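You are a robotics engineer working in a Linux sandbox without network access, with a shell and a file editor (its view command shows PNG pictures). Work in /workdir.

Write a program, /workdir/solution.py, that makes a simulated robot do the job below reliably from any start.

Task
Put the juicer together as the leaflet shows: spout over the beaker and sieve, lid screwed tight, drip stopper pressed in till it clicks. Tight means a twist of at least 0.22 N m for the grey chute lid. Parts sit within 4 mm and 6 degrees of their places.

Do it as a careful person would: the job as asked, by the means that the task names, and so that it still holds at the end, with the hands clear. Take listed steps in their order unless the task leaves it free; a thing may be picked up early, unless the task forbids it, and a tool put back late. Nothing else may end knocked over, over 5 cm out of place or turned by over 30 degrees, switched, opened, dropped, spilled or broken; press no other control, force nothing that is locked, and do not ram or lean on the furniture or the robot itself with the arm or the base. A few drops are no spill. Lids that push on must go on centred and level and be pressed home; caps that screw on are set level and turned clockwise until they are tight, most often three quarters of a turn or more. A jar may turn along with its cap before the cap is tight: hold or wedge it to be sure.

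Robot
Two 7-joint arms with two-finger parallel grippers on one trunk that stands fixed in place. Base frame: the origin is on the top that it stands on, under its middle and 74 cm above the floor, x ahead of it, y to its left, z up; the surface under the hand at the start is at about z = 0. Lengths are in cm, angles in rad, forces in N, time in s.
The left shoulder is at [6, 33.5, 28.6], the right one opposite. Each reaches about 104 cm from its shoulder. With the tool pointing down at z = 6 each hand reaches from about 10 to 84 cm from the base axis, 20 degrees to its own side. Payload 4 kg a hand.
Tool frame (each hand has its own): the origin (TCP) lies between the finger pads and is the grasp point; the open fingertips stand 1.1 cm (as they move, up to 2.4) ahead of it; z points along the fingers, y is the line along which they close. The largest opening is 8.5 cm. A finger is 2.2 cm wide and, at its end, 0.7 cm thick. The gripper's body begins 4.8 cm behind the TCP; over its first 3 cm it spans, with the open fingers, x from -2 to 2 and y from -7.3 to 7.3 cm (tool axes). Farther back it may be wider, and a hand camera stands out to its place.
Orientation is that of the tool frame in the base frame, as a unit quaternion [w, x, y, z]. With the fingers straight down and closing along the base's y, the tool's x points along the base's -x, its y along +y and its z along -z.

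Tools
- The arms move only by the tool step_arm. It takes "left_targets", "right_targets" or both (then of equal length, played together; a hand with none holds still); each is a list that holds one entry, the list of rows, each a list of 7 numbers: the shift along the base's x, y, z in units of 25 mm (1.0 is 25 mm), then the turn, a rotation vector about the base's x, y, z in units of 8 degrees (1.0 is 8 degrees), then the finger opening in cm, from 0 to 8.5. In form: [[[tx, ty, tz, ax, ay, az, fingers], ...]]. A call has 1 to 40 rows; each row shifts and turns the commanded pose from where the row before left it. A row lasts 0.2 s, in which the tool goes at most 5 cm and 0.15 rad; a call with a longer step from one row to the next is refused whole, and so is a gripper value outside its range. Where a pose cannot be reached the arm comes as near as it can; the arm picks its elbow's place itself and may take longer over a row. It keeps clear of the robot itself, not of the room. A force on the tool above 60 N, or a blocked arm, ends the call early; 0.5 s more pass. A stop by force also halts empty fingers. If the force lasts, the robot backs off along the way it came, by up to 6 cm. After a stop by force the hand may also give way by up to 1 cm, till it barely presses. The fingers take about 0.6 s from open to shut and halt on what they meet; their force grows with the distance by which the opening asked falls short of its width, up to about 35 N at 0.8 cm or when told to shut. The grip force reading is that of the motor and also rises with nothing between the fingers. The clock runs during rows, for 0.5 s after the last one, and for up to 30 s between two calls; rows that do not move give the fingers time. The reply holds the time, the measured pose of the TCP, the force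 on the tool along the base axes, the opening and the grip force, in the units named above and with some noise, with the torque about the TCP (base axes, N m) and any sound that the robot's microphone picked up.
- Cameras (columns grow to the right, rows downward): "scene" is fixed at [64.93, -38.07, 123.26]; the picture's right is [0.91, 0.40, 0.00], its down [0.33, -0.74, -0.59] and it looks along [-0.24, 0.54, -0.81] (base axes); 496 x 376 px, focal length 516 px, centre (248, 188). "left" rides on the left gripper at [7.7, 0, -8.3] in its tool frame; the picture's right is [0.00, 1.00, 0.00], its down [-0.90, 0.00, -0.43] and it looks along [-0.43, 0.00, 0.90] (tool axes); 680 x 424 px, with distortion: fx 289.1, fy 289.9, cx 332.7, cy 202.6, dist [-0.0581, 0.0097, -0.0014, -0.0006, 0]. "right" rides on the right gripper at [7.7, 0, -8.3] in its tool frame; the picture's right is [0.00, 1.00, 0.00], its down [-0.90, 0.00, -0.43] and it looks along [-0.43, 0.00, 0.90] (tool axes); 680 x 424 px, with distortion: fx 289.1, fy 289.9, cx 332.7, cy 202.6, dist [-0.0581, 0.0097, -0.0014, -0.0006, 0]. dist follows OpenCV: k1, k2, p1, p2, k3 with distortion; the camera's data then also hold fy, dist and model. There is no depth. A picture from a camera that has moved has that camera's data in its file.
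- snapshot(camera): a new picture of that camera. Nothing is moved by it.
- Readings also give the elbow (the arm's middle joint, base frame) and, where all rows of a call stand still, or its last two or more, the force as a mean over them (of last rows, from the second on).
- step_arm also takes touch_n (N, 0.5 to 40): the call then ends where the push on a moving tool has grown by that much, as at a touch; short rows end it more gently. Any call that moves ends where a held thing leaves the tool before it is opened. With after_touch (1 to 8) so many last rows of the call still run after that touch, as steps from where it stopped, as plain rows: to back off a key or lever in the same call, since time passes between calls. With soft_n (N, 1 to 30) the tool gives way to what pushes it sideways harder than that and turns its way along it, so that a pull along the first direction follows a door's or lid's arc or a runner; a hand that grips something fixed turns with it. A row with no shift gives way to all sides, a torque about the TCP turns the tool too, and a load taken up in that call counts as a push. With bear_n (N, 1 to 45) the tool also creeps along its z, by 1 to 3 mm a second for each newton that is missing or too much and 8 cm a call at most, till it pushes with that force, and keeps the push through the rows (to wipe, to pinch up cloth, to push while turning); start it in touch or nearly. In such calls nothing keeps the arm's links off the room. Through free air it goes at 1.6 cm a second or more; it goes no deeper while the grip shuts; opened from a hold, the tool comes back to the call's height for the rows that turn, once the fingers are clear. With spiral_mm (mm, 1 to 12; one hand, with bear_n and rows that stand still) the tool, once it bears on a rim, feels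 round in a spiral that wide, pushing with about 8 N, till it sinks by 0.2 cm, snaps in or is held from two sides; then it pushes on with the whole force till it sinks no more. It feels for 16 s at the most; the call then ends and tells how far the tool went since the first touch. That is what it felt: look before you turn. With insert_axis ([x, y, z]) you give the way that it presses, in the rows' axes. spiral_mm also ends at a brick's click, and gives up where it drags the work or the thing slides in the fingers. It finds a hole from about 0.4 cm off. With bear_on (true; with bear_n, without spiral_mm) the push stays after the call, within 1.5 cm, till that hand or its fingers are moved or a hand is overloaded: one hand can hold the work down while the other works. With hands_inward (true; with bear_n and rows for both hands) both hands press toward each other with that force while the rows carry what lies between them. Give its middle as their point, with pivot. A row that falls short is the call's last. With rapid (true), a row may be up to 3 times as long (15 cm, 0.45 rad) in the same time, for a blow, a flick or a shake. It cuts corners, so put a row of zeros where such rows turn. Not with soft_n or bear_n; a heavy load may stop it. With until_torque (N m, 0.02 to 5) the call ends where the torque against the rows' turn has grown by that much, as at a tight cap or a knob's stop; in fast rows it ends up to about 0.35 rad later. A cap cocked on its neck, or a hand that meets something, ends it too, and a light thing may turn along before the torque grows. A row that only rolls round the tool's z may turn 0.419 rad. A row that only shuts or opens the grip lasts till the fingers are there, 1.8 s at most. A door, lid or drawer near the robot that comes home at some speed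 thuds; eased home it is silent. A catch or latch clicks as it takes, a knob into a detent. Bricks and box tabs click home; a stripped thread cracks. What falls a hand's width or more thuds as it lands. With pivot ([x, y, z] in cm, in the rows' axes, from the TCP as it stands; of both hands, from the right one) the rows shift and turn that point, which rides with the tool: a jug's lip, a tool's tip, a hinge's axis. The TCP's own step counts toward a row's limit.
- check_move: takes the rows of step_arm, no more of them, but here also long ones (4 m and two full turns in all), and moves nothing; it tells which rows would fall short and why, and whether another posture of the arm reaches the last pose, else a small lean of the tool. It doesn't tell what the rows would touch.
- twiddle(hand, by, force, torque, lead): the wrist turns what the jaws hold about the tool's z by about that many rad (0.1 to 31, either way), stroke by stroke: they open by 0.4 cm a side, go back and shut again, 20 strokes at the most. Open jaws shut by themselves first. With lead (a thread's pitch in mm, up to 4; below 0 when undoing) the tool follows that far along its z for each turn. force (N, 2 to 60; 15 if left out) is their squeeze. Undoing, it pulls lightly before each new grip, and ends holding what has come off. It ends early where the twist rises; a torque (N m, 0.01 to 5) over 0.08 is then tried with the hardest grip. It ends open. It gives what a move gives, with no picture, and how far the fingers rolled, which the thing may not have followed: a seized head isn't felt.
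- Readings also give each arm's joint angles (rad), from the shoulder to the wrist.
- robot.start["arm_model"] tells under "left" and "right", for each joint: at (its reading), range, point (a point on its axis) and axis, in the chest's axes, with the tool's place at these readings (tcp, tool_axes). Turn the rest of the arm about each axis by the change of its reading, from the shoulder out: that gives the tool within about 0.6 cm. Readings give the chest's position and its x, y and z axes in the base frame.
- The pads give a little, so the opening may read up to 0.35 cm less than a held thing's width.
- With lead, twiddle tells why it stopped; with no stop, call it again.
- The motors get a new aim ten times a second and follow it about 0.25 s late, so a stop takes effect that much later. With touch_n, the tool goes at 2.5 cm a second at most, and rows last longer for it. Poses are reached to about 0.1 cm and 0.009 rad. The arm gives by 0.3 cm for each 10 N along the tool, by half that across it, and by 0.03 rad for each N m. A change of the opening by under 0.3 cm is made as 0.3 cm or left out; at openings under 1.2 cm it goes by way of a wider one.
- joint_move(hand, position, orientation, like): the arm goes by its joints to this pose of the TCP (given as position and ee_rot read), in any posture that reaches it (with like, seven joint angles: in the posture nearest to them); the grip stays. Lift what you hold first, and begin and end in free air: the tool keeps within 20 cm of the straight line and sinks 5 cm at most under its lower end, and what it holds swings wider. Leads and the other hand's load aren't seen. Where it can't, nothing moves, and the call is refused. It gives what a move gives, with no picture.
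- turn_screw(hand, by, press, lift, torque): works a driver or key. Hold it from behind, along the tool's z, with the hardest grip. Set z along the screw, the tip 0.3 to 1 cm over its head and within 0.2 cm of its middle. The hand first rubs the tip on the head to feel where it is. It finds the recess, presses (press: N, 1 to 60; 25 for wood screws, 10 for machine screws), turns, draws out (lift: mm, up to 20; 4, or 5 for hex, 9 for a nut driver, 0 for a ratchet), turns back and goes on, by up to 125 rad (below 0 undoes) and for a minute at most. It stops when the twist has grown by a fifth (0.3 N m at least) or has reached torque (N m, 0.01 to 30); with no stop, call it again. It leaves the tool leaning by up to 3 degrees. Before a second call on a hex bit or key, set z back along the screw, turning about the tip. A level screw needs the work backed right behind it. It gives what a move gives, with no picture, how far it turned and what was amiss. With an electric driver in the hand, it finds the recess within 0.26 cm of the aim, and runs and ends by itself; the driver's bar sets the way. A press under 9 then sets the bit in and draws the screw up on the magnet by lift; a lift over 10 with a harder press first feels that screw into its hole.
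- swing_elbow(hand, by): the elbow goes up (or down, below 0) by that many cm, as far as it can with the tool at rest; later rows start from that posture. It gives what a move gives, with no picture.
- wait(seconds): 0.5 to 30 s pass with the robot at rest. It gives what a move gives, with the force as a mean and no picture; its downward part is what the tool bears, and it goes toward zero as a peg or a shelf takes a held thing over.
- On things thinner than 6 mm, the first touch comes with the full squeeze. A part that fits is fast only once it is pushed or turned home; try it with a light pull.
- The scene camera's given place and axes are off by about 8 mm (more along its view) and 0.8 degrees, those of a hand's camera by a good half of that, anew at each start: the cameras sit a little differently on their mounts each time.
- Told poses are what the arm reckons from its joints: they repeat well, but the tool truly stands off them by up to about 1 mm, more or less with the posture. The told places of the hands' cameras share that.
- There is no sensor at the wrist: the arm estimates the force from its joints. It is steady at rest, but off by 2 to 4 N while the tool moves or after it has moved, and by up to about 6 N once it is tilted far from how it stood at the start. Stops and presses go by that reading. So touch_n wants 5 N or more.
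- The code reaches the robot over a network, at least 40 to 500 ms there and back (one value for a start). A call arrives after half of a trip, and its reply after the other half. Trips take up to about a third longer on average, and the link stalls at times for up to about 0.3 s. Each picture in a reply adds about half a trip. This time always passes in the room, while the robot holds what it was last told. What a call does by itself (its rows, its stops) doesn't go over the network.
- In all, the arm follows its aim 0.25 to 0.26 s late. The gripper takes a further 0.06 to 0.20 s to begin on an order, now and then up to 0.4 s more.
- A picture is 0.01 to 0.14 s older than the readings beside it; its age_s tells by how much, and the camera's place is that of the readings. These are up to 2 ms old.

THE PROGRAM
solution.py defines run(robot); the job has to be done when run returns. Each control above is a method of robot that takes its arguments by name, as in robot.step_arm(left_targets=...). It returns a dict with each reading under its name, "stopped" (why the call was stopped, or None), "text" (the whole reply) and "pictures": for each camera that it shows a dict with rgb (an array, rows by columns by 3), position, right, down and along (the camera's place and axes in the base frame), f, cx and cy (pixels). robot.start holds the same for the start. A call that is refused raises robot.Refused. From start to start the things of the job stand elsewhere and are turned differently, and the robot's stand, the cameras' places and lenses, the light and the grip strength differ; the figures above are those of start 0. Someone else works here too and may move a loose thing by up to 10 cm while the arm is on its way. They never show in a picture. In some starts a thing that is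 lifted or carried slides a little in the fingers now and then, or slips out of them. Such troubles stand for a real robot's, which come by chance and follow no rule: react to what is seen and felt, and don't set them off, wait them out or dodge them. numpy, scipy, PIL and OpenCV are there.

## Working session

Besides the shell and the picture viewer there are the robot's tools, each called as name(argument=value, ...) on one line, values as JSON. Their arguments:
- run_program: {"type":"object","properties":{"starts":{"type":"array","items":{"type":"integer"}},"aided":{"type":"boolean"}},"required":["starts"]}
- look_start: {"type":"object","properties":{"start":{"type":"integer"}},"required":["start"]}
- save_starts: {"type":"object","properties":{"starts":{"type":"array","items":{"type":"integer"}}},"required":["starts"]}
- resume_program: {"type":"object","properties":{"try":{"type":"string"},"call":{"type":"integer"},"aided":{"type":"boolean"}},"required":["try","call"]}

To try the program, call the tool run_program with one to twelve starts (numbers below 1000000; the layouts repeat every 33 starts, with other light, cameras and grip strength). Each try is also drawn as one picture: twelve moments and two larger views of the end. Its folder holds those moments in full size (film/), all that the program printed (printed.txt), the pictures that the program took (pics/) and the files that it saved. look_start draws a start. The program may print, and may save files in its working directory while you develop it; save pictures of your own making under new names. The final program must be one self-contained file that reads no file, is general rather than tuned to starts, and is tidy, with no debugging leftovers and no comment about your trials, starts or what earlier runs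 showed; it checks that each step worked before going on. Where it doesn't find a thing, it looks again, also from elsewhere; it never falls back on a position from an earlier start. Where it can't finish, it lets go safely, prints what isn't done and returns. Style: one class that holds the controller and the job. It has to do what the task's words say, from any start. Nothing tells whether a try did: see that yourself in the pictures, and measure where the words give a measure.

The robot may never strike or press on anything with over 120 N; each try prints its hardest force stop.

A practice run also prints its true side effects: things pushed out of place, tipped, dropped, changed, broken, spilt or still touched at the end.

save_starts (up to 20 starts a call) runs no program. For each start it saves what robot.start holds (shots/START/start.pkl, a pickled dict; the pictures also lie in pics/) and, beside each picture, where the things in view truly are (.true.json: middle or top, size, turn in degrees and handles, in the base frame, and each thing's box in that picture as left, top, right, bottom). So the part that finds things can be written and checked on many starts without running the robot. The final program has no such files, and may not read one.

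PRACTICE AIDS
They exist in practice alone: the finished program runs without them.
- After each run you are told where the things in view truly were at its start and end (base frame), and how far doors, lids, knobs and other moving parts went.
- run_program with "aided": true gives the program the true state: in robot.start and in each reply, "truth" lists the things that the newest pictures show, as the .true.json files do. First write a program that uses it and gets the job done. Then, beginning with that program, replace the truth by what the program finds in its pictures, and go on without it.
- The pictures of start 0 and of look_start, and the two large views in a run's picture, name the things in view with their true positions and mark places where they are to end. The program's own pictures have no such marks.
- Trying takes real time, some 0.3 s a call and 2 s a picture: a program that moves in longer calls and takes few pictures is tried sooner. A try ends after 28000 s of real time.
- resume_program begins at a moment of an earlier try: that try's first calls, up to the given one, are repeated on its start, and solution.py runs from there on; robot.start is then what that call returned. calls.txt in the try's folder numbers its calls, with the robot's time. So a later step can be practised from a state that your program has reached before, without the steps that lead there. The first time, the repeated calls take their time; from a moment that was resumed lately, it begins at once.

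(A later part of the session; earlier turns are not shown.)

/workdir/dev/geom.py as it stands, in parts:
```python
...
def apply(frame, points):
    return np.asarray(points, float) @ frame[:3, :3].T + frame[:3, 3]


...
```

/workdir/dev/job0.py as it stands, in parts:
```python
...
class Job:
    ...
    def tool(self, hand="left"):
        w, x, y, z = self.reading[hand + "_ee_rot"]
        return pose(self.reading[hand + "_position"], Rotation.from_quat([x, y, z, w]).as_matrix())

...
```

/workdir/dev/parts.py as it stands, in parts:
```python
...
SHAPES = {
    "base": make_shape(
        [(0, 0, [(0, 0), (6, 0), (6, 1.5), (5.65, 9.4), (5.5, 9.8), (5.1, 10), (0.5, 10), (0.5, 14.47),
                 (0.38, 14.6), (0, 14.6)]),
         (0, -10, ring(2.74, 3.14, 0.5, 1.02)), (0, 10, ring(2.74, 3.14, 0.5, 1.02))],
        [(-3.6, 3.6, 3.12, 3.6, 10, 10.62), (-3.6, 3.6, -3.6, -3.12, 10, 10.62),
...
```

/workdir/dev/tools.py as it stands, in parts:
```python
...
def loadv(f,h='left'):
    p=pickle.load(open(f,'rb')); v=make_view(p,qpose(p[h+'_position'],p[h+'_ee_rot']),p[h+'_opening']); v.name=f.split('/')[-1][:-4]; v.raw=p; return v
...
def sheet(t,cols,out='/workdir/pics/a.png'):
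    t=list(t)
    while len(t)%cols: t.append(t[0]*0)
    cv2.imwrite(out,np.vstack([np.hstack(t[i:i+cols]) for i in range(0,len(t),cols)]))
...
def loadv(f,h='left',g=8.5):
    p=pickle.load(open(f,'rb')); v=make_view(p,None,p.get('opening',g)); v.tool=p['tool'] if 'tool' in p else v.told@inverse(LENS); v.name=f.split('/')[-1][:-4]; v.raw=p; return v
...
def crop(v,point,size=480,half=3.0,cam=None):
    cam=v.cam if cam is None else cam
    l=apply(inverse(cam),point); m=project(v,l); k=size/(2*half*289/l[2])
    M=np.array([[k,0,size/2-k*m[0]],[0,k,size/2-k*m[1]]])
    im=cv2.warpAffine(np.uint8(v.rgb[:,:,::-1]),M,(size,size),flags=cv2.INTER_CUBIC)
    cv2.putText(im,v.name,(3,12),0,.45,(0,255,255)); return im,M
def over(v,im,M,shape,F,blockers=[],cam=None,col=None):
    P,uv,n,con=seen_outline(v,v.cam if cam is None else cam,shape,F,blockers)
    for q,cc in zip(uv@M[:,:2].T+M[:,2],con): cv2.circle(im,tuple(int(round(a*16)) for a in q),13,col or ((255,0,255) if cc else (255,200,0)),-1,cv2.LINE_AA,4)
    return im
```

```bash
cd /workdir; grep -n "plan\|RESULT\|TRUTH\|short" runs/010_start21/printed.txt | cut -c1-200; sed -n '/^stopper plan/,/^wiper plan/p' runs/010_start21/printed.txt | grep -v snap | cut -c1-260
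```

```text
13:cup plan 0.0 0.02 lean -10 yaws -135 -120
48:   short 0.18
55:   RESULT cup [-0.07  0.    0.14] 0.1 -119.6
56:   TRUTH {'name': 'black pulp cup', 'centre': [23.4, 45.0, 5.7], 'size': [5.8, 5.8, 8.4], 'yaw': 106.0, 'tilt': 0, 'foot_top_z': [1.5, 9.9]}
57:beaker plan 0.0 0.16 lean -10 yaws 165 120
86:   short 0.18
93:   RESULT beaker [-0.    0.02  0.22] 0.1 119.9
94:   TRUTH {'name': 'orange beaker', 'centre': [23.5, 25.0, 5.7], 'size': [5.8, 5.8, 8.4], 'yaw': 45.0, 'tilt': 0, 'foot_top_z': [1.5, 9.9]}
95:sieve plan 0.07 2.23 lean -10 yaws -135 120
124:   short -0.05
131:   RESULT sieve [-0.06 -0.05 -0.06] 0.2 0.1
132:   TRUTH {'name': 'white sieve', 'centre': [23.6, 25.0, 9.6], 'size': [5.9, 5.9, 2.9], 'yaw': -15.0, 'tilt': 0, 'foot_top_z': [8.1, 11.0]}
133:bowl plan 0.13 0.13 lean 0 yaws 180 -180
168:   short 1.06
175:   RESULT bowl [0.28 0.09 1.05] 0.5 -1.7
176:   TRUTH {'name': 'grey juicing bowl', 'centre': [23.6, 35.1, 13.9], 'size': [19.8, 10.8, 6.0], 'yaw': 90.0, 'tilt': 0, 'foot_top_z': [10.9, 16.9]}
177:gate plan 0.05 2.28 lean 0 yaws 180 178
212:   short 0.47
219:   RESULT gate [ 0.32 -0.35  0.37] 1.3 177.0
220:   TRUTH {'name': 'yellow pulp gate', 'centre': [23.2, 43.2, 15.1], 'size': [1.2, 2.6, 3.6], 'yaw': 89.0, 'tilt': 45, 'foot_top_z': [12.9, 17.3]}
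221:stopper plan 0.05 2.07 lean 0 yaws -135 133
256:   short -0.34
271:   RESULT stopper [-0.04  0.46 -0.32] 0.6 135.0
272:   TRUTH {'name': 'orange drip stopper', 'centre': [28.8, 13.3, 1.7], 'size': [1.7, 1.7, 2.4], 'yaw': 50.0, 'tilt': 92, 'foot_top_z': [0.6, 2.9]}
273:seal plan 0.0 14.13 lean 0 yaws -165 -167
308:   short -0.08
315:   RESULT seal [ 0.33 -0.12 -0.04] 2.2 -164.8
316:   TRUTH {'name': 'red seal', 'centre': [23.9, 35.0, 13.5], 'size': [3.6, 3.6, 1.3], 'yaw': 88.0, 'tilt': 18, 'foot_top_z': [12.1, 14.8]}
317:wiper plan 0.0 5.66 lean 0 yaws -120 178
351:   short -0.52
358:   RESULT wiper [-0.05 -0.15 -0.87] 0.5 -179.6
359:   TRUTH {'name': 'green wiper ring', 'centre': [23.6, 35.0, 15.1], 'size': [9.8, 9.8, 6.0], 'yaw': 28.0, 'tilt': 0, 'foot_top_z': [12.1, 18.1]}
360:basket plan 0.0 0.53 lean 0 yaws 135 178
395:   short -0.46
402:   RESULT basket [ 0.33 -0.18 -0.53] 1.5 -179.6
403:   TRUTH {'name': 'strainer basket', 'centre': [33.5, 4.4, 4.4], 'size': [8.5, 8.5, 7.0], 'yaw': 94.0, 'tilt': 0, 'foot_top_z': [0.9, 7.9]}
404:auger plan 0.0 0.91 lean 0 yaws 150 163
439:   short -0.37
446:   RESULT auger [-0.59 -0.29 -0.4 ] 0.6 165.3
447:   TRUTH {'name': 'brown auger', 'centre': [32.5, 10.5, 3.8], 'size': [4.7, 4.7, 5.8], 'yaw': 90.0, 'tilt': 0, 'foot_top_z': [0.9, 6.7]}
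448:lid plan 0.0 0.0 lean 0 yaws -105 -167
472:   short -0.17
488:   RESULT lid [-0.37  0.07 -0.43] 0.4 -164.3
489:   TRUTH {'name': 'grey chute lid', 'centre': [23.6, 35.1, 20.3], 'size': [11.7, 11.7, 8.0], 'yaw': 173.0, 'tilt': 0, 'foot_top_z': [16.3, 24.3]}
490:hopper plan 0.0 0.01 lean 0 yaws -120 -151
527:   short -7.6
534:   RESULT hopper [-4.95 -5.29 -7.58] 0.3 -155.8
535:   TRUTH {'name': 'cream hopper', 'centre': [33.9, 58.3, 3.0], 'size': [8.6, 8.6, 4.2], 'yaw': 90.0, 'tilt': 0, 'foot_top_z': [0.9, 5.1]}
536:pusher plan 0.0 4.3 lean 0 yaws -105 -112
574:   short -6.54
581:   RESULT pusher [ 2.42  6.89 -6.53] 1.4 -147.3
582:   TRUTH {'name': 'black pusher', 'centre': [21.5, 69.5, 5.3], 'size': [4.5, 4.5, 8.8], 'yaw': 90.0, 'tilt': 0, 'foot_top_z': [0.9, 9.7]}
stopper plan 0.05 2.07 lean 0 yaws -135 133
  [121] 129s l  [40.98, 39.42, 15.69] yaw -135.0 tilt 0.1 F [0.7, -0.8, -1.0] Mz 0.05 g 3.28 0.2 j4 2.05 j7 -0.02  
  [123] 131s l  [41.0, 39.55, 7.0] yaw -135.0 tilt 0.1 F [2.0, -1.2, 1.5] Mz -0.07 g 3.28 0.1 j4 2.15 j7 0.18  
   fit stopper [-0.067  0.001 -0.   ] [-0. -0.  0.] [0.88 0.86] -> [41.05 39.55  1.1 ]
  [125] 133s l {'touch_n': 8} [41.03, 39.55, 4.67] yaw -135.0 tilt 0.1 F [-0.7, -1.8, -0.3] Mz 0.04 g 3.28 0.0 j4 2.17 j7 0.26  
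  [126] 134s l  [41.03, 39.55, 4.68] yaw -135.0 tilt 0.1 F [-0.7, -1.9, -0.2] Mz 0.04 g 1.6 40.6 j4 2.17 j7 0.26  
   fit stopper [ 0.005 -0.002 -0.002] [-0.   -0.06 -0.  ] [0.77] -> [41.04 39.54  1.1 ]
  [128] 135s l  [41.07, 39.5, 7.68] yaw -135.1 tilt 0.1 F [0.2, -2.0, 0.7] Mz -0.12 g 1.6 40.8 j4 2.15 j7 0.17  
   fit stopper [-0.018 -0.024 -0.005] [ 0.03 -0.08  0.  ] [0.77] -> [41.08 39.52  4.09]
  [130] 139s l  [23.54, 26.63, 19.21] yaw 133.9 tilt 0.3 F [-1.0, -1.0, -0.6] Mz 0.01 g 1.6 40.4 j4 2.42 j7 0.14  
   fit stopper [-0.106 -0.002 -0.013] [ 0.   -0.05  0.  ] [0.61] -> [23.64 26.53 15.61]
   fit bowl [0.088 0.071 0.011] [-0.    0.   -0.46] [0.28] -> [23.87 35.17 11.79]
   off [-0.048  0.056  0.051] [ 0.01  0.25 -0.92]
  [132] 140s l  [23.57, 26.63, 19.23] yaw 132.6 tilt 0.3 F [-0.8, -1.8, -0.4] Mz 0.01 g 1.64 40.6 j4 2.42 j7 0.16  
   fit stopper [-0.012 -0.055 -0.005] [ 0.01 -0.01  0.  ] [0.64] -> [23.71 26.56 15.62]
   fit bowl [0.088 0.045 0.   ] [ 0.   -0.   -0.36] [0.25] -> [23.87 35.15 11.77]
   off [-0.109  0.003  0.024] [0.02 0.25 0.52]
  [134] 141s l  [23.48, 26.61, 19.24] yaw 133.1 tilt 0.9 F [-0.7, -1.7, -0.5] Mz -0.03 g 1.64 40.2 j4 2.41 j7 0.17  
   fit stopper [ 0.015  0.023 -0.001] [-0.01  0.02  0.  ] [0.61] -> [23.55 26.54 15.63]
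   fit bowl [0.093 0.08  0.003] [ 0.   0.  -0.4] [0.31] -> [23.87 35.18 11.78]
   off [0.052 0.057 0.018] [-0.04 -0.45  0.01]
  [136] 142s l  [23.45, 26.61, 19.36] yaw 133.1 tilt 0.3 F [-0.6, -0.9, 0.0] Mz -0.06 g 1.64 41.3 j4 2.42 j7 0.14  
   fit stopper [ 0.007 -0.014 -0.004] [-0.01 -0.04  0.  ] [0.6] -> [23.57 26.55 15.75]
   fit bowl [ 0.028  0.174 -0.003] [ 0.   -0.    0.02] [0.28] -> [23.81 35.28 11.77]
   off [ 0.032  0.139 -0.105] [-0.01  0.25  0.43]
  [138] 143s l  [23.54, 26.85, 19.23] yaw 133.6 tilt 0.8 F [0.1, -1.6, 0.4] Mz 0.01 g 1.64 40.9 j4 2.42 j7 0.17  
  [139] 145s l {'touch_n': 7} [23.6, 26.77, 17.52] yaw 133.5 tilt 0.8 F [1.4, -1.9, 3.2] Mz 0.0 g 1.64 40.8 j4 2.46 j7 0.23  
   short -0.34
   fit stopper [-0.034  0.012 -0.005] [ 0.   -0.01  0.  ] [0.7] -> [23.72 26.65 13.9 ]
  [141] 146s l {'bear_n': 10} [23.62, 26.78, 17.36] yaw 133.6 tilt 0.8 F [0.8, -2.8, 8.7] Mz -0.01 g 1.64 40.8 j4 2.46 j7 0.24  
  [143] 148s l {'bear_n': 20} [23.74, 26.68, 17.26] yaw 133.6 tilt 0.7 F [-0.1, -2.8, 19.5] Mz -0.05 g 1.64 40.6 j4 2.46 j7 0.26  
  [145] 150s l {'bear_n': 30} [23.81, 26.65, 17.17] yaw 133.6 tilt 0.7 F [-1.6, -3.3, 29.5] Mz -0.06 g 1.64 41.4 j4 2.46 j7 0.26  
  [147] 152s l {'bear_n': 40} [23.9, 26.64, 16.41] yaw 133.7 tilt 0.7 F [-2.1, -4.2, 33.3] Mz 0.05 g 1.68 40.9 j4 2.48 j7 0.31  
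  [149] 154s l  [23.94, 26.63, 16.53] yaw 133.7 tilt 0.7 F [-0.8, -0.9, 0.2] Mz -0.1 g 2.41 0.3 j4 2.47 j7 0.30  
  [150] 155s l  [23.57, 26.8, 22.49] yaw 133.7 tilt 0.6 F [-0.3, -1.5, -0.2] Mz -0.08 g 2.41 0.0 j4 2.33 j7 0.11  
   fit stopper [ 0.356 -0.097  0.021] [ 0.32 -0.01  0.  ] [0.19] -> [23.54 26.97 13.92]
   RESULT stopper [-0.04  0.46 -0.32] 0.6 135.0
   TRUTH {'name': 'orange drip stopper', 'centre': [28.8, 13.3, 1.7], 'size': [1.7, 1.7, 2.4], 'yaw': 50.0, 'tilt': 92, 'foot_top_z': [0.6, 2.9]}
seal plan 0.0 14.13 lean 0 yaws -165 -167
  [152] 159s l  [40.99, 33.58, 14.5] yaw -164.8 tilt 0.3 F [0.9, -1.4, -2.1] Mz 0.02 g 5.2 0.0 j4 2.09 j7 0.35  
  [154] 160s l  [40.9, 33.41, 5.4] yaw -164.9 tilt 0.3 F [-0.8, -1.9, -0.2] Mz 0.07 g 5.2 0.1 j4 2.19 j7 0.57  
   fit seal [-0.039 -0.008 -0.009] [-0. -0.  0.] [0.9  0.87] -> [41.04 33.52  0.79]
  [156] 162s l {'touch_n': 8} [41.1, 33.55, 3.61] yaw -165.4 tilt 0.2 F [-0.1, -3.6, -0.8] Mz -0.01 g 5.2 0.1 j4 2.19 j7 0.64  
  [157] 164s l  [41.08, 33.53, 3.63] yaw -165.4 tilt 0.4 F [-0.7, -4.0, 3.5] Mz -0.06 g 2.24 37.9 j4 2.20 j7 0.64  
   fit seal [-0.003 -0.047 -0.002] [0.02 0.06 0.  ] [0.38] -> [41.03 33.56  0.79]
  [159] 165s l  [41.07, 33.65, 6.63] yaw -165.5 tilt 0.4 F [-1.3, -3.1, -0.3] Mz -0.06 g 2.24 37.7 j4 2.18 j7 0.55  
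   fit seal [ 0.03  -0.011  0.001] [-0.01 -0.    0.  ] [0.31] -> [40.98 33.69  3.79]
  [161] 168s l  [23.86, 35.0, 19.69] yaw -166.8 tilt 0.5 F [0.1, -2.3, -0.2] Mz 0.0 g 2.24 37.4 j4 2.42 j7 -0.59  
   fit seal [-0.024 -0.001 -0.003] [-0.01  0.08  0.  ] [0.34] -> [23.76 35.04 16.85]
   fit bowl [ 0.    -0.015 -0.01 ] [ 0.01 -0.   -0.02] [0.39] -> [23.78 35.09 11.76]
   off [0.028 0.052 0.036] [-0.07 -0.24 -0.18]
  [163] 169s l  [23.87, 35.0, 19.69] yaw -166.8 tilt 0.6 F [0.1, -2.1, -0.9] Mz 0.03 g 2.24 38.3 j4 2.42 j7 -0.59  
   fit seal [0.024 0.003 0.001] [-0.    0.05  0.  ] [0.34] -> [23.76 35.01 16.85]
   fit bowl [-0.018 -0.022 -0.005] [ 0.01 -0.01 -0.1 ] [0.4] -> [23.76 35.09 11.77]
   off [0.008 0.075 0.042] [ 0.34  0.08 -0.26]
  [165] 170s l  [23.94, 35.05, 19.78] yaw -167.3 tilt 0.3 F [-0.4, -2.7, -0.2] Mz 0.03 g 2.24 37.5 j4 2.42 j7 -0.59  
   fit seal [-0.011  0.014 -0.002] [0.   0.02 0.  ] [0.35] -> [23.85 35.09 16.94]
   fit bowl [-0.013 -0.022 -0.006] [ 0.01 -0.   -0.22] [0.4] -> [23.77 35.08 11.77]
   off [-0.073 -0.006 -0.048] [-0.47  0.13  0.09]
  [167] 171s l  [23.85, 35.12, 19.68] yaw -167.3 tilt 0.4 F [0.0, -3.1, -0.4] Mz 0.0 g 2.24 37.4 j4 2.42 j7 -0.59  
   fit seal [ 0.004 -0.019 -0.   ] [-0.    0.02  0.  ] [0.35] -> [23.74 35.16 16.84]
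   fit bowl [-0.012 -0.018 -0.008] [ 0.01 -0.01 -0.01] [0.41] -> [23.77 35.09 11.77]
   off [ 0.036 -0.072  0.05 ] [-0.11 -0.05  0.29]
  [169] 172s l  [23.84, 35.03, 19.76] yaw -166.8 tilt 0.6 F [0.9, -3.7, -0.3] Mz -0.03 g 2.24 38.0 j4 2.42 j7 -0.61  
  [170] 176s l {'touch_n': 7} [23.88, 35.04, 15.71] yaw -166.8 tilt 0.6 F [-0.5, -1.4, -0.1] Mz 0.14 g 3.48 40.8 j4 2.52 j7 -0.46 stopped in row 15 (left hand): the force on the tool changed by as much as was asked; the  
   short -0.08
   fit seal [0.016 0.031 0.008] [ 0.01 -0.05 -0.  ] [0.7] -> [23.76 35.03 12.87]
  [172] 177s l  [23.88, 35.04, 15.71] yaw -166.8 tilt 0.5 F [-0.4, -1.4, -0.2] Mz 0.15 g 4.28 0.0 j4 2.52 j7 -0.46  
  [173] 179s l  [23.83, 35.06, 22.71] yaw -166.8 tilt 0.6 F [0.4, -4.1, -0.4] Mz -0.14 g 4.28 0.1 j4 2.34 j7 -0.64  
   fit seal [-0.356  0.141  0.027] [-0.57 -2.05 -0.  ] [0.8] -> [24.12 34.98 12.9 ]
   RESULT seal [ 0.33 -0.12 -0.04] 2.2 -164.8
   TRUTH {'name': 'red seal', 'centre': [23.9, 35.0, 13.5], 'size': [3.6, 3.6, 1.3], 'yaw': 88.0, 'tilt': 18, 'foot_top_z': [12.1, 14.8]}
wiper plan 0.0 5.66 lean 0 yaws -120 178
```

View /workdir/runs/010_start21/film.png

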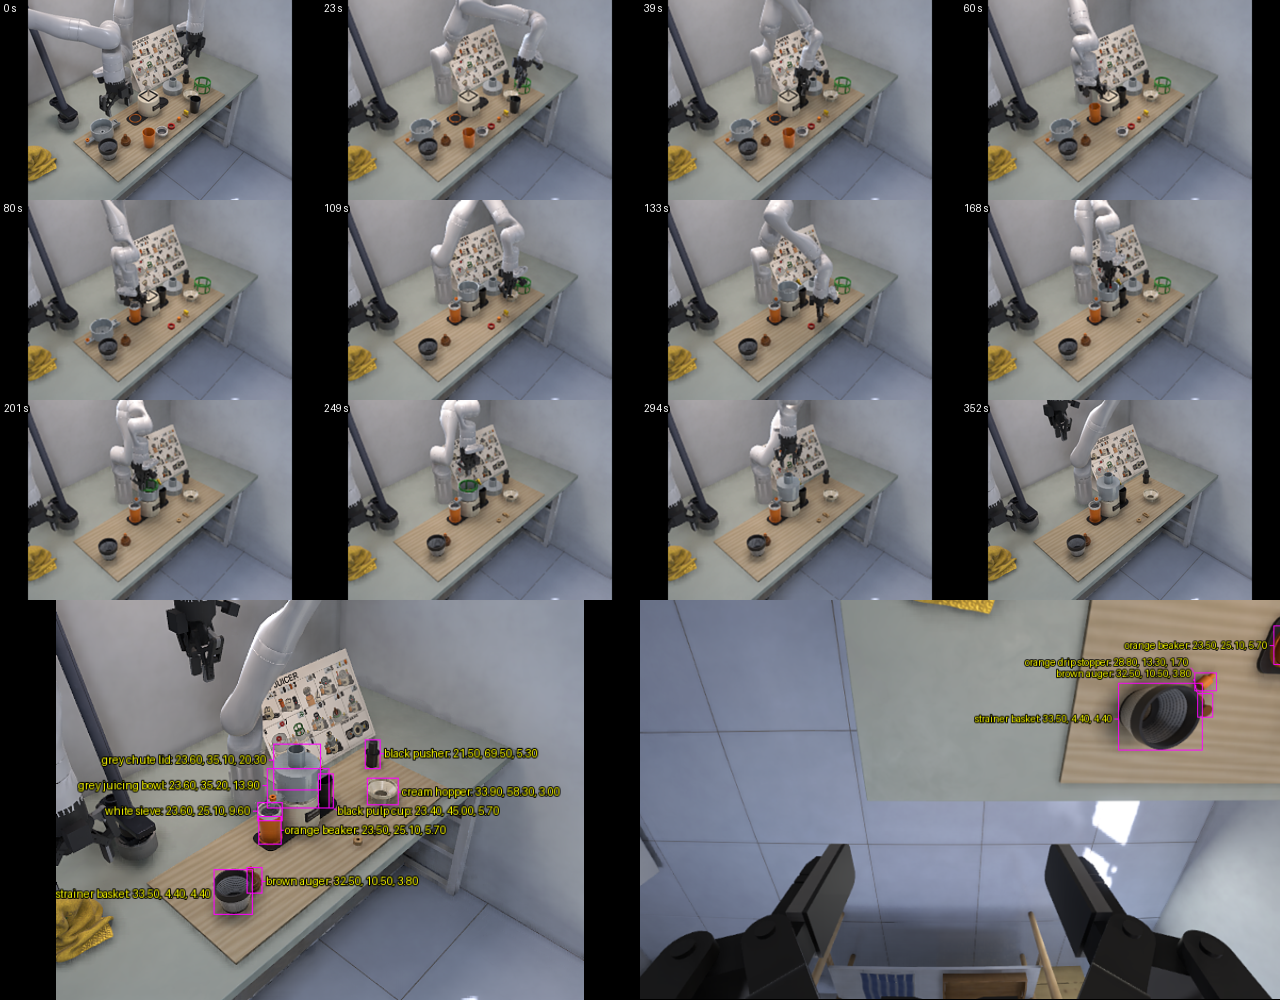

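```bash
cd /workdir; sed -n '/^bowl plan/,/^gate plan/p' runs/010_start21/printed.txt | grep -v snap | cut -c1-200 | tail -24;  sed -n '/^wiper plan/,/^pusher plan/p' runs/010_start21/printed.txt | grep -v "snap\|   off\|fit bowl" | cut -c1-215 | awk 'length<400' | head -120
```

```text
   fit base [ 0.056 -0.056  0.003] [-0.    0.   -0.01] [0.69] -> [23.56 34.96  0.73]
   off [-0.047 -0.094  0.049] [ 0.1   0.04 -0.03]
  [86] 96s l  [23.53, 40.0, 22.19] yaw 179.5 tilt 0.1 F [1.1, -1.5, -3.7] Mz -0.02 g 0.48 38.9 j4 2.34 j7 -0.17  
   fit bowl [-0.012  0.018 -0.   ] [-0.01  0.    0.03] [0.38] -> [23.62 34.9  15.84]
   fit base [ 0.046 -0.05   0.002] [-0.   -0.   -0.01] [0.74] -> [23.55 34.97  0.73]
   off [-0.075  0.068 -0.011] [ 0.23  0.04 -0.05]
  [88] 97s l  [23.37, 40.03, 22.2] yaw 179.5 tilt 0.3 F [1.8, -2.1, -3.2] Mz -0.01 g 0.48 38.2 j4 2.34 j7 -0.18  
   fit bowl [-0.034  0.013 -0.   ] [-0.02 -0.    0.01] [0.36] -> [23.43 34.97 15.83]
   fit base [ 0.02  -0.037  0.005] [ 0.   -0.   -0.01] [0.7] -> [23.52 34.98  0.73]
   off [0.092 0.012 0.002] [ 0.02  0.04 -0.06]
  [90] 98s l  [23.51, 40.05, 22.25] yaw 179.5 tilt 0.3 F [1.0, -0.8, -3.3] Mz -0.02 g 0.48 38.4 j4 2.34 j7 -0.17  
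   fit bowl [ 0.03  -0.002 -0.002] [-0.08  0.04 -0.02] [0.39] -> [23.59 34.98 15.88]
   fit base [ 0.047 -0.055  0.001] [ 0.   -0.   -0.02] [0.71] -> [23.55 34.96  0.73]
   off [-0.048 -0.018 -0.05 ] [ 0.1   0.   -0.05]
  [92] 99s l  [23.48, 40.04, 22.19] yaw 179.5 tilt 0.3 F [0.5, -1.0, -2.9] Mz -0.03 g 0.48 39.1 j4 2.34 j7 -0.17  
  [93] 103s l {'touch_n': 7} [23.44, 40.1, 18.17] yaw 179.3 tilt 0.4 F [0.9, -1.3, -2.0] Mz 0.0 g 0.48 38.6 j4 2.44 j7 -0.12 stopped in row 16 (left hand): the force on the tool changed by as much as 
   short 1.06
   fit bowl [-0.022 -0.002  0.001] [-0.06 -0.01  0.01] [0.37] -> [23.47 35.04 11.79]
  [95] 104s l  [23.44, 40.03, 18.14] yaw 179.2 tilt 0.4 F [1.3, -1.9, -0.8] Mz 0.04 g 1.4 0.1 j4 2.44 j7 -0.12  
  [96] 105s l  [23.51, 40.04, 25.1] yaw 179.2 tilt 0.3 F [0.5, -0.8, -0.1] Mz -0.13 g 1.4 0.1 j4 2.26 j7 -0.19  
   fit bowl [ 0.33   0.075 -0.015] [-0.1   0.32 -1.48] [0.4] -> [23.78 35.11 11.77]
   RESULT bowl [0.28 0.09 1.05] 0.5 -1.7
   TRUTH {'name': 'grey juicing bowl', 'centre': [23.6, 35.1, 13.9], 'size': [19.8, 10.8, 6.0], 'yaw': 90.0, 'tilt': 0, 'foot_top_z': [10.9, 16.9]}
gate plan 0.05 2.28 lean 0 yaws 180 178
wiper plan 0.0 5.66 lean 0 yaws -120 178
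  [175] 183s l  [36.99, 68.24, 19.2] yaw -120.0 tilt 0.3 F [0.2, -2.7, 0.7] Mz 0.07 g 2.2 0.0 j4 1.62 j7 -0.64  
  [177] 184s l  [36.98, 68.12, 10.32] yaw -120.0 tilt 0.4 F [0.5, -1.8, -0.2] Mz -0.02 g 2.2 0.0 j4 1.75 j7 -0.74  
   fit wiper [-0.055 -0.018  0.015] [-0.  0.  0.] [0.75 0.79] -> [33.01 70.56  0.81]
  [179] 186s l {'touch_n': 8} [36.97, 68.32, 8.25] yaw -120.0 tilt 0.2 F [1.3, -0.9, 1.1] Mz 0.11 g 2.2 0.0 j4 1.76 j7 -0.76  
  [180] 187s l  [36.97, 68.32, 8.26] yaw -120.0 tilt 0.2 F [1.5, -1.1, 1.1] Mz 0.1 g 0.52 38.4 j4 1.76 j7 -0.76  
   fit wiper [-0.165 -0.027 -0.005] [-0.02  0.01  0.  ] [0.77] -> [33.07 70.71  0.81]
  [182] 188s l  [36.91, 68.3, 11.33] yaw -120.0 tilt 0.2 F [0.5, -1.7, -0.1] Mz -0.24 g 0.52 38.2 j4 1.73 j7 -0.71  
   fit wiper [-0.03  -0.003 -0.002] [-0.01 -0.04 -0.  ] [0.77] -> [33.02 70.72  3.88]
  [184] 193s l  [23.58, 30.53, 25.74] yaw 178.6 tilt 0.7 F [-0.7, -3.2, 0.1] Mz 0.01 g 0.52 38.1 j4 2.26 j7 -0.61  
   fit wiper [ 0.009 -0.01  -0.003] [ 0.   -0.04  0.  ] [0.75] -> [23.8  35.06 18.25]
  [186] 194s l  [23.53, 30.62, 25.71] yaw 177.8 tilt 0.8 F [0.6, -2.2, -0.2] Mz 0.07 g 0.52 38.7 j4 2.26 j7 -0.59  
   fit wiper [ 0.006 -0.005  0.001] [-0.02 -0.01 -0.  ] [0.76] -> [23.75 35.2  18.25]
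  [188] 195s l  [23.5, 30.42, 25.83] yaw 178.3 tilt 0.2 F [0.4, -2.1, -0.3] Mz -0.15 g 0.52 38.9 j4 2.26 j7 -0.62  
   fit wiper [-0.001  0.015 -0.006] [0.07 0.03 0.  ] [0.75] -> [23.79 34.98 18.37]
  [190] 196s l  [23.63, 30.56, 25.72] yaw 178.9 tilt 0.9 F [1.2, -2.8, 0.6] Mz -0.06 g 0.52 38.3 j4 2.26 j7 -0.60  
   fit wiper [ 0.    -0.001 -0.003] [-0.01 -0.    0.  ] [0.75] -> [23.77 35.11 18.24]
  [192] 201s l {'touch_n': 7} [23.56, 30.56, 19.9] yaw 178.9 tilt 0.9 F [-2.5, -3.8, -0.4] Mz 0.11 g 0.52 38.2 j4 2.41 j7 -0.54  
   short -0.52
   fit wiper [ 0.013 -0.021 -0.002] [0.08 0.02 0.  ] [0.74] -> [23.69 35.13 12.42]
  [194] 202s l  [23.56, 30.56, 19.92] yaw 178.9 tilt 0.9 F [-2.4, -3.7, -0.2] Mz 0.1 g 1.4 0.1 j4 2.41 j7 -0.54  
  [195] 204s l  [23.62, 30.56, 26.92] yaw 178.9 tilt 0.9 F [-0.1, -0.1, -0.6] Mz -0.15 g 1.4 0.0 j4 2.22 j7 -0.61  
   fit wiper [-0.008  0.178 -0.351] [-0.21  0.75  0.  ] [0.78] -> [23.73 34.96 12.07]
   RESULT wiper [-0.05 -0.15 -0.87] 0.5 -179.6
   TRUTH {'name': 'green wiper ring', 'centre': [23.6, 35.0, 15.1], 'size': [9.8, 9.8, 6.0], 'yaw': 28.0, 'tilt': 0, 'foot_top_z': [12.1, 18.1]}
basket plan 0.0 0.53 lean 0 yaws 135 178
  [197] 208s l  [29.65, -2.27, 20.38] yaw 135.3 tilt 0.3 F [0.6, -2.2, 1.4] Mz -0.11 g 2.2 0.0 j4 1.76 j7 0.13  
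  [199] 209s l  [29.79, -2.27, 11.22] yaw 135.0 tilt 0.4 F [-1.1, -0.5, 0.9] Mz 0.09 g 2.2 0.0 j4 1.88 j7 0.24  
   fit basket [-0.055 -0.058  0.013] [-0. -0. -0.] [0.82 0.67] -> [32.58  0.5   0.81]
  [201] 210s l {'touch_n': 8} [29.71, -2.3, 9.3] yaw 134.9 tilt 0.3 F [0.4, -1.1, 1.7] Mz 0.08 g 2.2 0.2 j4 1.90 j7 0.27  
  [202] 212s l  [29.72, -2.34, 9.42] yaw 134.9 tilt 0.3 F [0.2, -1.1, 1.7] Mz 0.08 g 0.52 38.9 j4 1.90 j7 0.27  
   fit basket [-0.031  0.054  0.001] [-0.19 -0.24 -0.  ] [0.69] -> [32.56  0.46  0.81]
  [204] 213s l  [29.73, -2.29, 12.46] yaw 134.9 tilt 0.5 F [1.7, -3.1, -1.0] Mz -0.2 g 0.52 39.2 j4 1.87 j7 0.23  
   fit basket [-0.022  0.008 -0.004] [-0.15 -0.14 -0.  ] [0.7] -> [32.57  0.47  3.84]
  [206] 215s l  [32.2, 7.85, 18.63] yaw 145.8 tilt 0.7 F [0.9, -2.7, -1.7] Mz -0.06 g 0.0 33.1 j4 1.98 j7 0.17 stopped in row 6 (left hand): the held thing left the tool; the commanded pose is now the  
   fit basket [-0.012 -0.03   0.   ] [0.04 0.04 0.  ] [0.16] -> [34.46 11.09  9.99]
  [208] 224s l  [25.79, 25.08, 25.85] yaw 169.7 tilt 0.9 F [-0.1, -3.5, -0.7] Mz -0.2 g 0.0 33.0 j4 2.20 j7 -0.52  
  [209] 227s l  [23.59, 31.06, 28.38] yaw 177.9 tilt 0.8 F [-0.1, -1.4, -1.2] Mz -0.07 g 0.0 32.9 j4 2.19 j7 -0.64  
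   fit basket [0.009 0.001 0.002] [-0.02 -0.01 -0.  ] [0.24] -> [23.78 34.98 19.73]
  [211] 228s l  [23.58, 31.23, 28.06] yaw 178.7 tilt 0.4 F [-1.0, -1.7, -0.6] Mz 0.0 g 0.0 33.1 j4 2.20 j7 -0.65  
   fit basket [-0.007 -0.003 -0.001] [0.02 0.04 0.  ] [0.2] -> [23.67 35.22 19.44]
  [213] 229s l  [23.63, 31.17, 28.06] yaw 178.7 tilt 0.7 F [-0.4, -0.9, -1.4] Mz -0.08 g 0.0 32.3 j4 2.20 j7 -0.65  
   fit basket [ 0.009 -0.011  0.001] [-0.02  0.01 -0.  ] [0.23] -> [23.76 35.12 19.42]
  [215] 234s l {'touch_n': 7} [23.65, 31.13, 21.13] yaw 178.7 tilt 0.7 F [-0.2, -0.9, -0.2] Mz 0.08 g 0.0 32.6 j4 2.39 j7 -0.61  
   short -0.46
   fit basket [-0.028  0.034 -0.003] [-0.02 -0.04 -0.  ] [0.38] -> [23.81 35.05 12.48]
  [217] 236s l  [23.64, 31.14, 21.13] yaw 178.7 tilt 0.7 F [-0.2, -0.8, -0.2] Mz 0.09 g 1.4 0.1 j4 2.39 j7 -0.61  
  [218] 237s l  [23.61, 31.17, 28.13] yaw 178.7 tilt 0.8 F [-0.7, -0.8, 0.5] Mz -0.22 g 1.4 0.1 j4 2.20 j7 -0.65  
   fit basket [-0.221  0.148 -0.066] [-0.42  1.35 -0.  ] [0.54] -> [24.11 34.92 12.42]
   RESULT basket [ 0.33 -0.18 -0.53] 1.5 -179.6
   TRUTH {'name': 'strainer basket', 'centre': [33.5, 4.4, 4.4], 'size': [8.5, 8.5, 7.0], 'yaw': 94.0, 'tilt': 0, 'foot_top_z': [0.9, 7.9]}
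auger plan 0.0 0.91 lean 0 yaws 150 163
  [220] 240s l  [32.48, 10.47, 18.33] yaw 150.3 tilt 0.2 F [0.5, -1.1, 1.2] Mz 0.01 g 3.2 0.2 j4 2.03 j7 0.20  
  [222] 242s l  [32.56, 10.6, 10.2] yaw 149.9 tilt 0.2 F [-1.3, -1.2, 6.0] Mz 0.03 g 3.2 0.5 j4 2.15 j7 0.41  
   fit auger [-0.076 -0.011 -0.006] [ 0. -0.  0.] [0.57 0.58] -> [32.57 10.47  0.79]
  [224] 243s l {'touch_n': 8} [32.54, 10.52, 10.09] yaw 149.7 tilt 0.7 F [0.3, 0.4, 1.1] Mz -0.11 g 3.24 0.1 j4 2.15 j7 0.42 stopped in row 3 (left hand): the force on the tool changed by as much as was asked; the c
  [225] 244s l  [32.54, 10.5, 10.0] yaw 149.7 tilt 0.1 F [0.0, -0.6, -0.7] Mz -0.04 g 0.0 29.3 j4 2.15 j7 0.41  
   fit auger [-0.008  0.021  0.   ] [-0.03  0.02  0.  ] [0.57] -> [32.57 10.45  0.79]
  [227] 245s l  [32.57, 10.54, 12.99] yaw 149.7 tilt 0.0 F [-1.0, -2.2, -0.6] Mz -0.18 g 0.0 29.1 j4 2.11 j7 0.33  
   fit auger [-0.047 -0.022 -0.001] [0.03 0.05 0.  ] [0.34] -> [32.67 10.48  3.78]
  [229] 249s l  [23.67, 35.16, 26.13] yaw 163.2 tilt 0.7 F [-0.1, -0.3, 1.0] Mz 0.13 g 0.0 29.0 j4 2.25 j7 -0.30  
   fit auger [-0.002  0.023 -0.001] [ 0.04 -0.    0.  ] [0.18] -> [23.66 35.08 16.92]
  [231] 250s l  [23.84, 35.25, 26.16] yaw 164.0 tilt 0.7 F [0.3, -0.8, 0.6] Mz -0.07 g 0.0 29.3 j4 2.24 j7 -0.31  
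   fit auger [-0.029 -0.099 -0.001] [ 0.12  0.02 -0.  ] [0.3] -> [23.89 35.25 16.95]
  [233] 251s l  [23.71, 35.1, 26.13] yaw 164.0 tilt 0.6 F [0.5, -0.5, 0.0] Mz -0.12 g 0.0 29.0 j4 2.25 j7 -0.31  
   fit auger [ 0.001  0.009 -0.   ] [-0.    0.01  0.  ] [0.17] -> [23.77 35.09 16.92]
  [235] 252s l  [23.78, 35.18, 26.16] yaw 164.0 tilt 0.3 F [0.4, 0.1, 0.4] Mz -0.08 g 0.0 28.6 j4 2.25 j7 -0.32  
   fit auger [-0.02  -0.027  0.   ] [ 0.1   0.02 -0.  ] [0.29] -> [23.93 35.23 16.95]
  [237] 253s l  [23.66, 35.07, 26.13] yaw 163.4 tilt 0.6 F [-1.0, 0.0, 1.0] Mz -0.09 g 0.0 28.5 j4 2.25 j7 -0.31  
  [238] 256s l {'touch_n': 7} [23.67, 35.06, 23.06] yaw 163.4 tilt 0.7 F [-0.8, -1.0, 1.6] Mz 0.11 g 0.0 28.7 j4 2.33 j7 -0.31  
   short -0.37
   fit auger [0.03  0.027 0.001] [ 0.02 -0.01  0.  ] [0.25] -> [23.7  35.05 13.85]
  [240] 257s l  [23.68, 35.06, 23.07] yaw 163.4 tilt 0.7 F [-0.8, -1.0, 1.6] Mz 0.11 g 2.27 0.1 j4 2.33 j7 -0.31  
  [241] 258s l  [23.62, 35.07, 30.07] yaw 163.4 tilt 0.7 F [-0.3, -1.4, 1.7] Mz -0.14 g 2.27 0.0 j4 2.14 j7 -0.32  
   fit auger [ 0.416  0.333 -0.032] [ 0.21 -0.18 -0.  ] [0.37] -> [23.2  34.84 13.83]
   RESULT auger [-0.59 -0.29 -0.4 ] 0.6 165.3
   TRUTH {'name': 'brown auger', 'centre': [32.5, 10.5, 3.8], 'size': [4.7, 4.7, 5.8], 'yaw': 90.0, 'tilt': 0, 'foot_top_z': [0.9, 6.7]}
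lid plan 0.0 0.0 lean 0 yaws -105 -167
  [243] 262s l  [20.7, 57.77, 19.84] yaw -104.8 tilt 0.2 F [-0.1, -2.7, 0.3] Mz 0.09 g 6.2 0.0 j4 2.17 j7 -0.88  
  [245] 264s l  [20.76, 57.78, 11.97] yaw -105.3 tilt 0.2 F [1.1, -1.0, -0.9] Mz 0.07 g 6.2 0.0 j4 2.30 j7 -1.06  
   fit lid [-0.058 -0.005  0.012] [ 0.  0. -0.] [0.82 0.85] -> [20.71 57.86  0.81]
  [247] 266s l {'touch_n': 8} [20.66, 57.84, 8.89] yaw -104.7 tilt 0.3 F [-0.1, -1.7, 0.6] Mz 0.04 g 6.2 0.0 j4 2.35 j7 -1.17  
  [248] 268s l  [20.68, 57.85, 8.91] yaw -104.7 tilt 0.5 F [0.0, -2.1, 1.1] Mz 0.07 g 4.45 41.0 j4 2.35 j7 -1.17  
   fit lid [ 0.012 -0.018  0.   ] [ 0.01 -0.01  0.  ] [0.85] -> [20.69 57.85  0.81]
  [250] 269s l  [20.63, 57.84, 11.95] yaw -104.7 tilt 0.4 F [1.4, -1.1, -0.4] Mz -0.12 g 4.45 40.7 j4 2.31 j7 -1.07  
   fit lid [ 0.009 -0.002  0.002] [ 0.02  0.03 -0.  ] [0.77] -> [20.61 57.85  3.85]
  [252] 273s l  [23.92, 35.22, 28.56] yaw -166.6 tilt 0.3 F [0.1, -2.9, -1.7] Mz -0.01 g 4.45 40.3 j4 2.18 j7 -0.63  
   fit lid [ 0.027  0.052 -0.002] [-0.06  0.07  0.  ] [0.77] -> [23.86 35.15 20.46]
  [254] 274s l  [23.74, 35.34, 28.57] yaw -165.5 tilt 0.8 F [-0.2, -2.6, -0.8] Mz 0.05 g 4.45 40.5 j4 2.18 j7 -0.64  
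   fit lid [-0.029 -0.036 -0.001] [-0.01  0.   -0.  ] [0.76] -> [23.66 35.26 20.47]
  [256] 278s l {'touch_n': 7} [23.73, 35.25, 24.6] yaw -165.5 tilt 0.6 F [-1.1, -0.7, 1.3] Mz 0.16 g 4.45 40.8 j4 2.29 j7 -0.61 stopped in row 14 (left hand): the force on the tool changed by as much as was asked; t
   short -0.17
   fit lid [-0.014  0.002 -0.008] [ 0.25 -0.25 -0.  ] [0.8] -> [23.66 35.17 16.49]
  [258] 279s l {'bear_n': 5, 'until_torque': 0.35} [23.78, 35.22, 24.58] yaw 164.3 tilt 0.9 F [-0.8, -5.3, 1.3] Mz 0.0 g 4.45 40.1 j4 2.29 j7 -0.20  
  [259] 281s l {'bear_n': 5, 'until_torque': 0.35} [23.74, 35.19, 24.54] yaw 134.2 tilt 1.3 F [-0.3, -5.9, 1.6] Mz 0.06 g 4.45 40.8 j4 2.29 j7 0.17  
  [260] 282s l {'bear_n': 5, 'until_torque': 0.35} [23.72, 35.19, 24.5] yaw 104.2 tilt 1.4 F [-4.3, -5.9, 5.8] Mz 0.07 g 4.45 41.1 j4 2.29 j7 0.51  
  [261] 284s l {'bear_n': 5, 'until_torque': 0.35} [23.7, 35.19, 24.46] yaw 74.1 tilt 1.4 F [-4.2, -4.3, 8.7] Mz -0.02 g 4.45 40.7 j4 2.29 j7 0.85  
  [262] 285s l {'bear_n': 5, 'until_torque': 0.35} [23.67, 35.22, 24.44] yaw 44.3 tilt 1.4 F [-5.7, -2.7, 4.3] Mz -0.1 g 4.45 40.3 j4 2.29 j7 1.18  
  [263] 286s l {'bear_n': 5, 'until_torque': 0.35} [23.64, 35.26, 24.4] yaw 14.3 tilt 1.4 F [-2.7, -1.9, 2.2] Mz 0.02 g 4.45 40.3 j4 2.29 j7 1.52  
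  [264] 288s l {'bear_n': 5, 'until_torque': 0.35} [23.67, 35.25, 24.4] yaw 8.3 tilt 1.4 F [-4.2, -4.2, 4.8] Mz -0.01 g 4.45 40.9 j4 2.29 j7 1.75  
  [265] 290s l {'bear_n': 5, 'until_torque': 0.35} [23.67, 35.3, 24.33] yaw -21.7 tilt 1.2 F [-4.3, -1.4, 2.4] Mz -0.1 g 4.45 41.2 j4 2.29 j7 2.37  
  [267] 292s l  [23.65, 35.31, 24.33] yaw -21.8 tilt 1.1 F [-0.5, -0.7, -1.2] Mz 0.03 g 5.28 0.1 j4 2.29 j7 2.37  
  [268] 294s l  [23.77, 35.31, 31.26] yaw -21.8 tilt 1.1 F [-1.1, -1.7, -1.0] Mz -0.17 g 5.28 0.1 j4 2.10 j7 2.52  
   fit lid [ 0.242 -0.037 -0.251] [-0.64  0.56  0.  ] [0.76] -> [23.45 35.19 16.25]
   RESULT lid [-0.37  0.07 -0.43] 0.4 -164.3
   TRUTH {'name': 'grey chute lid', 'centre': [23.6, 35.1, 20.3], 'size': [11.7, 11.7, 8.0], 'yaw': 173.0, 'tilt': 0, 'foot_top_z': [16.3, 24.3]}
hopper plan 0.0 0.01 lean 0 yaws -120 -151
  [270] 296s l  [29.5, 43.71, 28.17] yaw -63.4 tilt 0.5 F [-0.6, -1.9, 0.6] Mz -0.08 g 2.0 0.0 j4 2.04 j7 3.06  
  [272] 297s l  [29.49, 43.7, 28.05] yaw -63.3 tilt 0.5 F [-0.8, -1.9, 0.7] Mz -0.02 g 2.0 0.1 j4 2.04 j7 3.06  
   fit hopper [0.094 0.097 0.002] [ 0. -0. -0.] [0.88 0.9 ] -> [33.86 58.43  0.8 ]
  [274] 298s l {'touch_n': 8} [29.49, 43.71, 27.85] yaw -63.8 tilt 0.5 F [-0.1, -2.3, 0.3] Mz 0.04 g 2.0 0.1 j4 2.05 j7 3.06  
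  [275] 299s l {'touch_n': 8} [29.43, 43.75, 27.69] yaw -63.8 tilt 0.5 F [0.0, -2.8, -0.4] Mz 0.09 g 2.0 0.0 j4 2.05 j7 3.06  
  [276] 300s l  [29.43, 43.75, 27.68] yaw -63.8 tilt 0.5 F [0.0, -2.8, -0.3] Mz 0.09 g 0.0 32.7 j4 2.05 j7 3.06  
   fit hopper [-0.027 -0.004 -0.   ] [ 0.01 -0.03 -0.  ] [0.91] -> [33.85 58.4   0.8 ]
  [278] 301s l  [29.36, 43.66, 28.15] yaw -63.8 tilt 0.5 F [-0.8, -2.2, -0.1] Mz -0.16 g 0.0 32.7 j4 2.04 j7 3.06  
   fit hopper [-0.006  0.05  -0.003] [-0.02  0.07  0.  ] [0.83] -> [33.74 58.33  1.27]
  [280] 302s l  [29.31, 43.56, 28.55] yaw -63.9 tilt 0.3 F [-0.1, -2.6, 0.5] Mz -0.19 g 0.0 33.0 j4 2.04 j7 3.06  
   fit hopper [-0.057  0.084 -0.003] [-0.03 -0.08  0.  ] [0.53] -> [33.79 58.37  1.78]
   fit lid [-0.12  -0.021 -0.046] [0.01 0.01 0.  ] [0.72] -> [23.56 35.24 16.2 ]
  [282] 311s l  [19.69, 32.65, 41.67] yaw -81.1 tilt 0.5 F [-1.4, -1.9, 1.5] Mz -0.05 g 0.0 32.7 j4 1.82 j7 3.05  
```

```bash
cd /workdir; sed -n '/^bowl plan/,/^gate plan/p' runs/010_start21/printed.txt | cut -c1-200 | head -22; cat > /tmp/a.py <<'EOF'
exec(open('/workdir/dev/tools.py').read())
T=[]
for n in (81,83,85,91):
    v=loadv('/workdir/runs/010_start21/v%03d.pkl'%n); s=v.state
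    print(n,[t for t in v.raw['truth'] if 'bowl' in t['name']], v.tool[:3,3])
    F=v.tool@s['grip'] if s['held'] else s['where']['bowl']
    im,M=crop(v,apply(F,(0,0,3)),half=11,size=600); T.append(over(v,im,M,SHAPES['bowl'],F))
sheet(T,2)
EOF
python3 /tmp/a.py
```

```text
bowl plan 0.13 0.13 lean 0 yaws 180 -180
  [75] 85s l  [19.96, 11.6, 18.04] yaw 180.0 tilt 0.3 F [-1.1, -0.5, 1.2] Mz -0.01 g 2.12 0.1 j4 2.27 j7 -0.96  
  [76] snap left
  [77] 87s l  [20.05, 11.78, 10.3] yaw -179.9 tilt 0.2 F [-0.7, -3.1, 4.0] Mz 0.02 g 2.12 0.0 j4 2.41 j7 -0.78  
  [78] snap left
   fit bowl [0.112 0.021 0.016] [-0.   -0.    0.14] [0.77 0.73] -> [20.11  6.52  0.82]
  [79] 89s l {'touch_n': 8} [20.08, 11.59, 7.19] yaw -179.9 tilt 0.2 F [-0.1, -1.7, 1.2] Mz 0.06 g 2.12 0.0 j4 2.44 j7 -0.71  
  [80] 90s l  [20.13, 11.55, 7.17] yaw -179.9 tilt 0.3 F [-1.6, -1.7, 3.3] Mz -0.04 g 0.52 38.9 j4 2.44 j7 -0.71  
  [81] snap left
   fit bowl [ 0.09  -0.11  -0.004] [ 0.02 -0.05  0.55] [0.69] -> [20.2   6.41  0.81]
  [82] 91s l  [20.07, 11.58, 10.19] yaw -179.9 tilt 0.3 F [0.8, -1.7, -1.0] Mz -0.26 g 0.52 38.8 j4 2.40 j7 -0.79  
  [83] snap left
   fit bowl [ 0.013 -0.003  0.003] [ 0.04 -0.01  0.06] [0.68] -> [20.16  6.45  3.82]
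  [84] 95s l  [23.5, 40.16, 22.14] yaw 179.5 tilt 0.2 F [0.7, -1.7, -3.6] Mz -0.01 g 0.48 38.2 j4 2.34 j7 -0.17  
  [85] snap left
   fit bowl [ 0.061  0.043 -0.004] [-0.15  0.14 -0.03] [0.37] -> [23.6  35.05 15.78]
   fit base [ 0.056 -0.056  0.003] [-0.    0.   -0.01] [0.69] -> [23.56 34.96  0.73]
   off [-0.047 -0.094  0.049] [ 0.1   0.04 -0.03]
  [86] 96s l  [23.53, 40.0, 22.19] yaw 179.5 tilt 0.1 F [1.1, -1.5, -3.7] Mz -0.02 g 0.48 38.9 j4 2.34 j7 -0.17  
  [87] snap left
   fit bowl [-0.012  0.018 -0.   ] [-0.01  0.    0.03] [0.38] -> [23.62 34.9  15.84]
   fit base [ 0.046 -0.05   0.002] [-0.   -0.   -0.01] [0.74] -> [23.55 34.97  0.73]
81 [{'name': 'grey juicing bowl', 'centre': [20.1, 6.5, 3.9], 'size': [19.8, 10.8, 6.0], 'yaw': 91.0, 'tilt': 0, 'foot_top_z': [0.9, 6.9]}] [20.13 11.55  7.17]
83 [{'name': 'grey juicing bowl', 'centre': [20.1, 6.5, 6.9], 'size': [19.8, 10.8, 6.0], 'yaw': 91.0, 'tilt': 0, 'foot_top_z': [3.9, 10.0]}] [20.07 11.58 10.19]
85 [{'name': 'grey juicing bowl', 'centre': [23.5, 35.1, 18.6], 'size': [19.8, 10.8, 6.0], 'yaw': 94.0, 'tilt': 0, 'foot_top_z': [15.5, 21.7]}] [23.5  40.16 22.14]
91 [{'name': 'grey juicing bowl', 'centre': [23.5, 35.0, 18.7], 'size': [19.8, 10.8, 6.0], 'yaw': 94.0, 'tilt': 1, 'foot_top_z': [15.6, 21.8]}] [23.51 40.05 22.25]
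```

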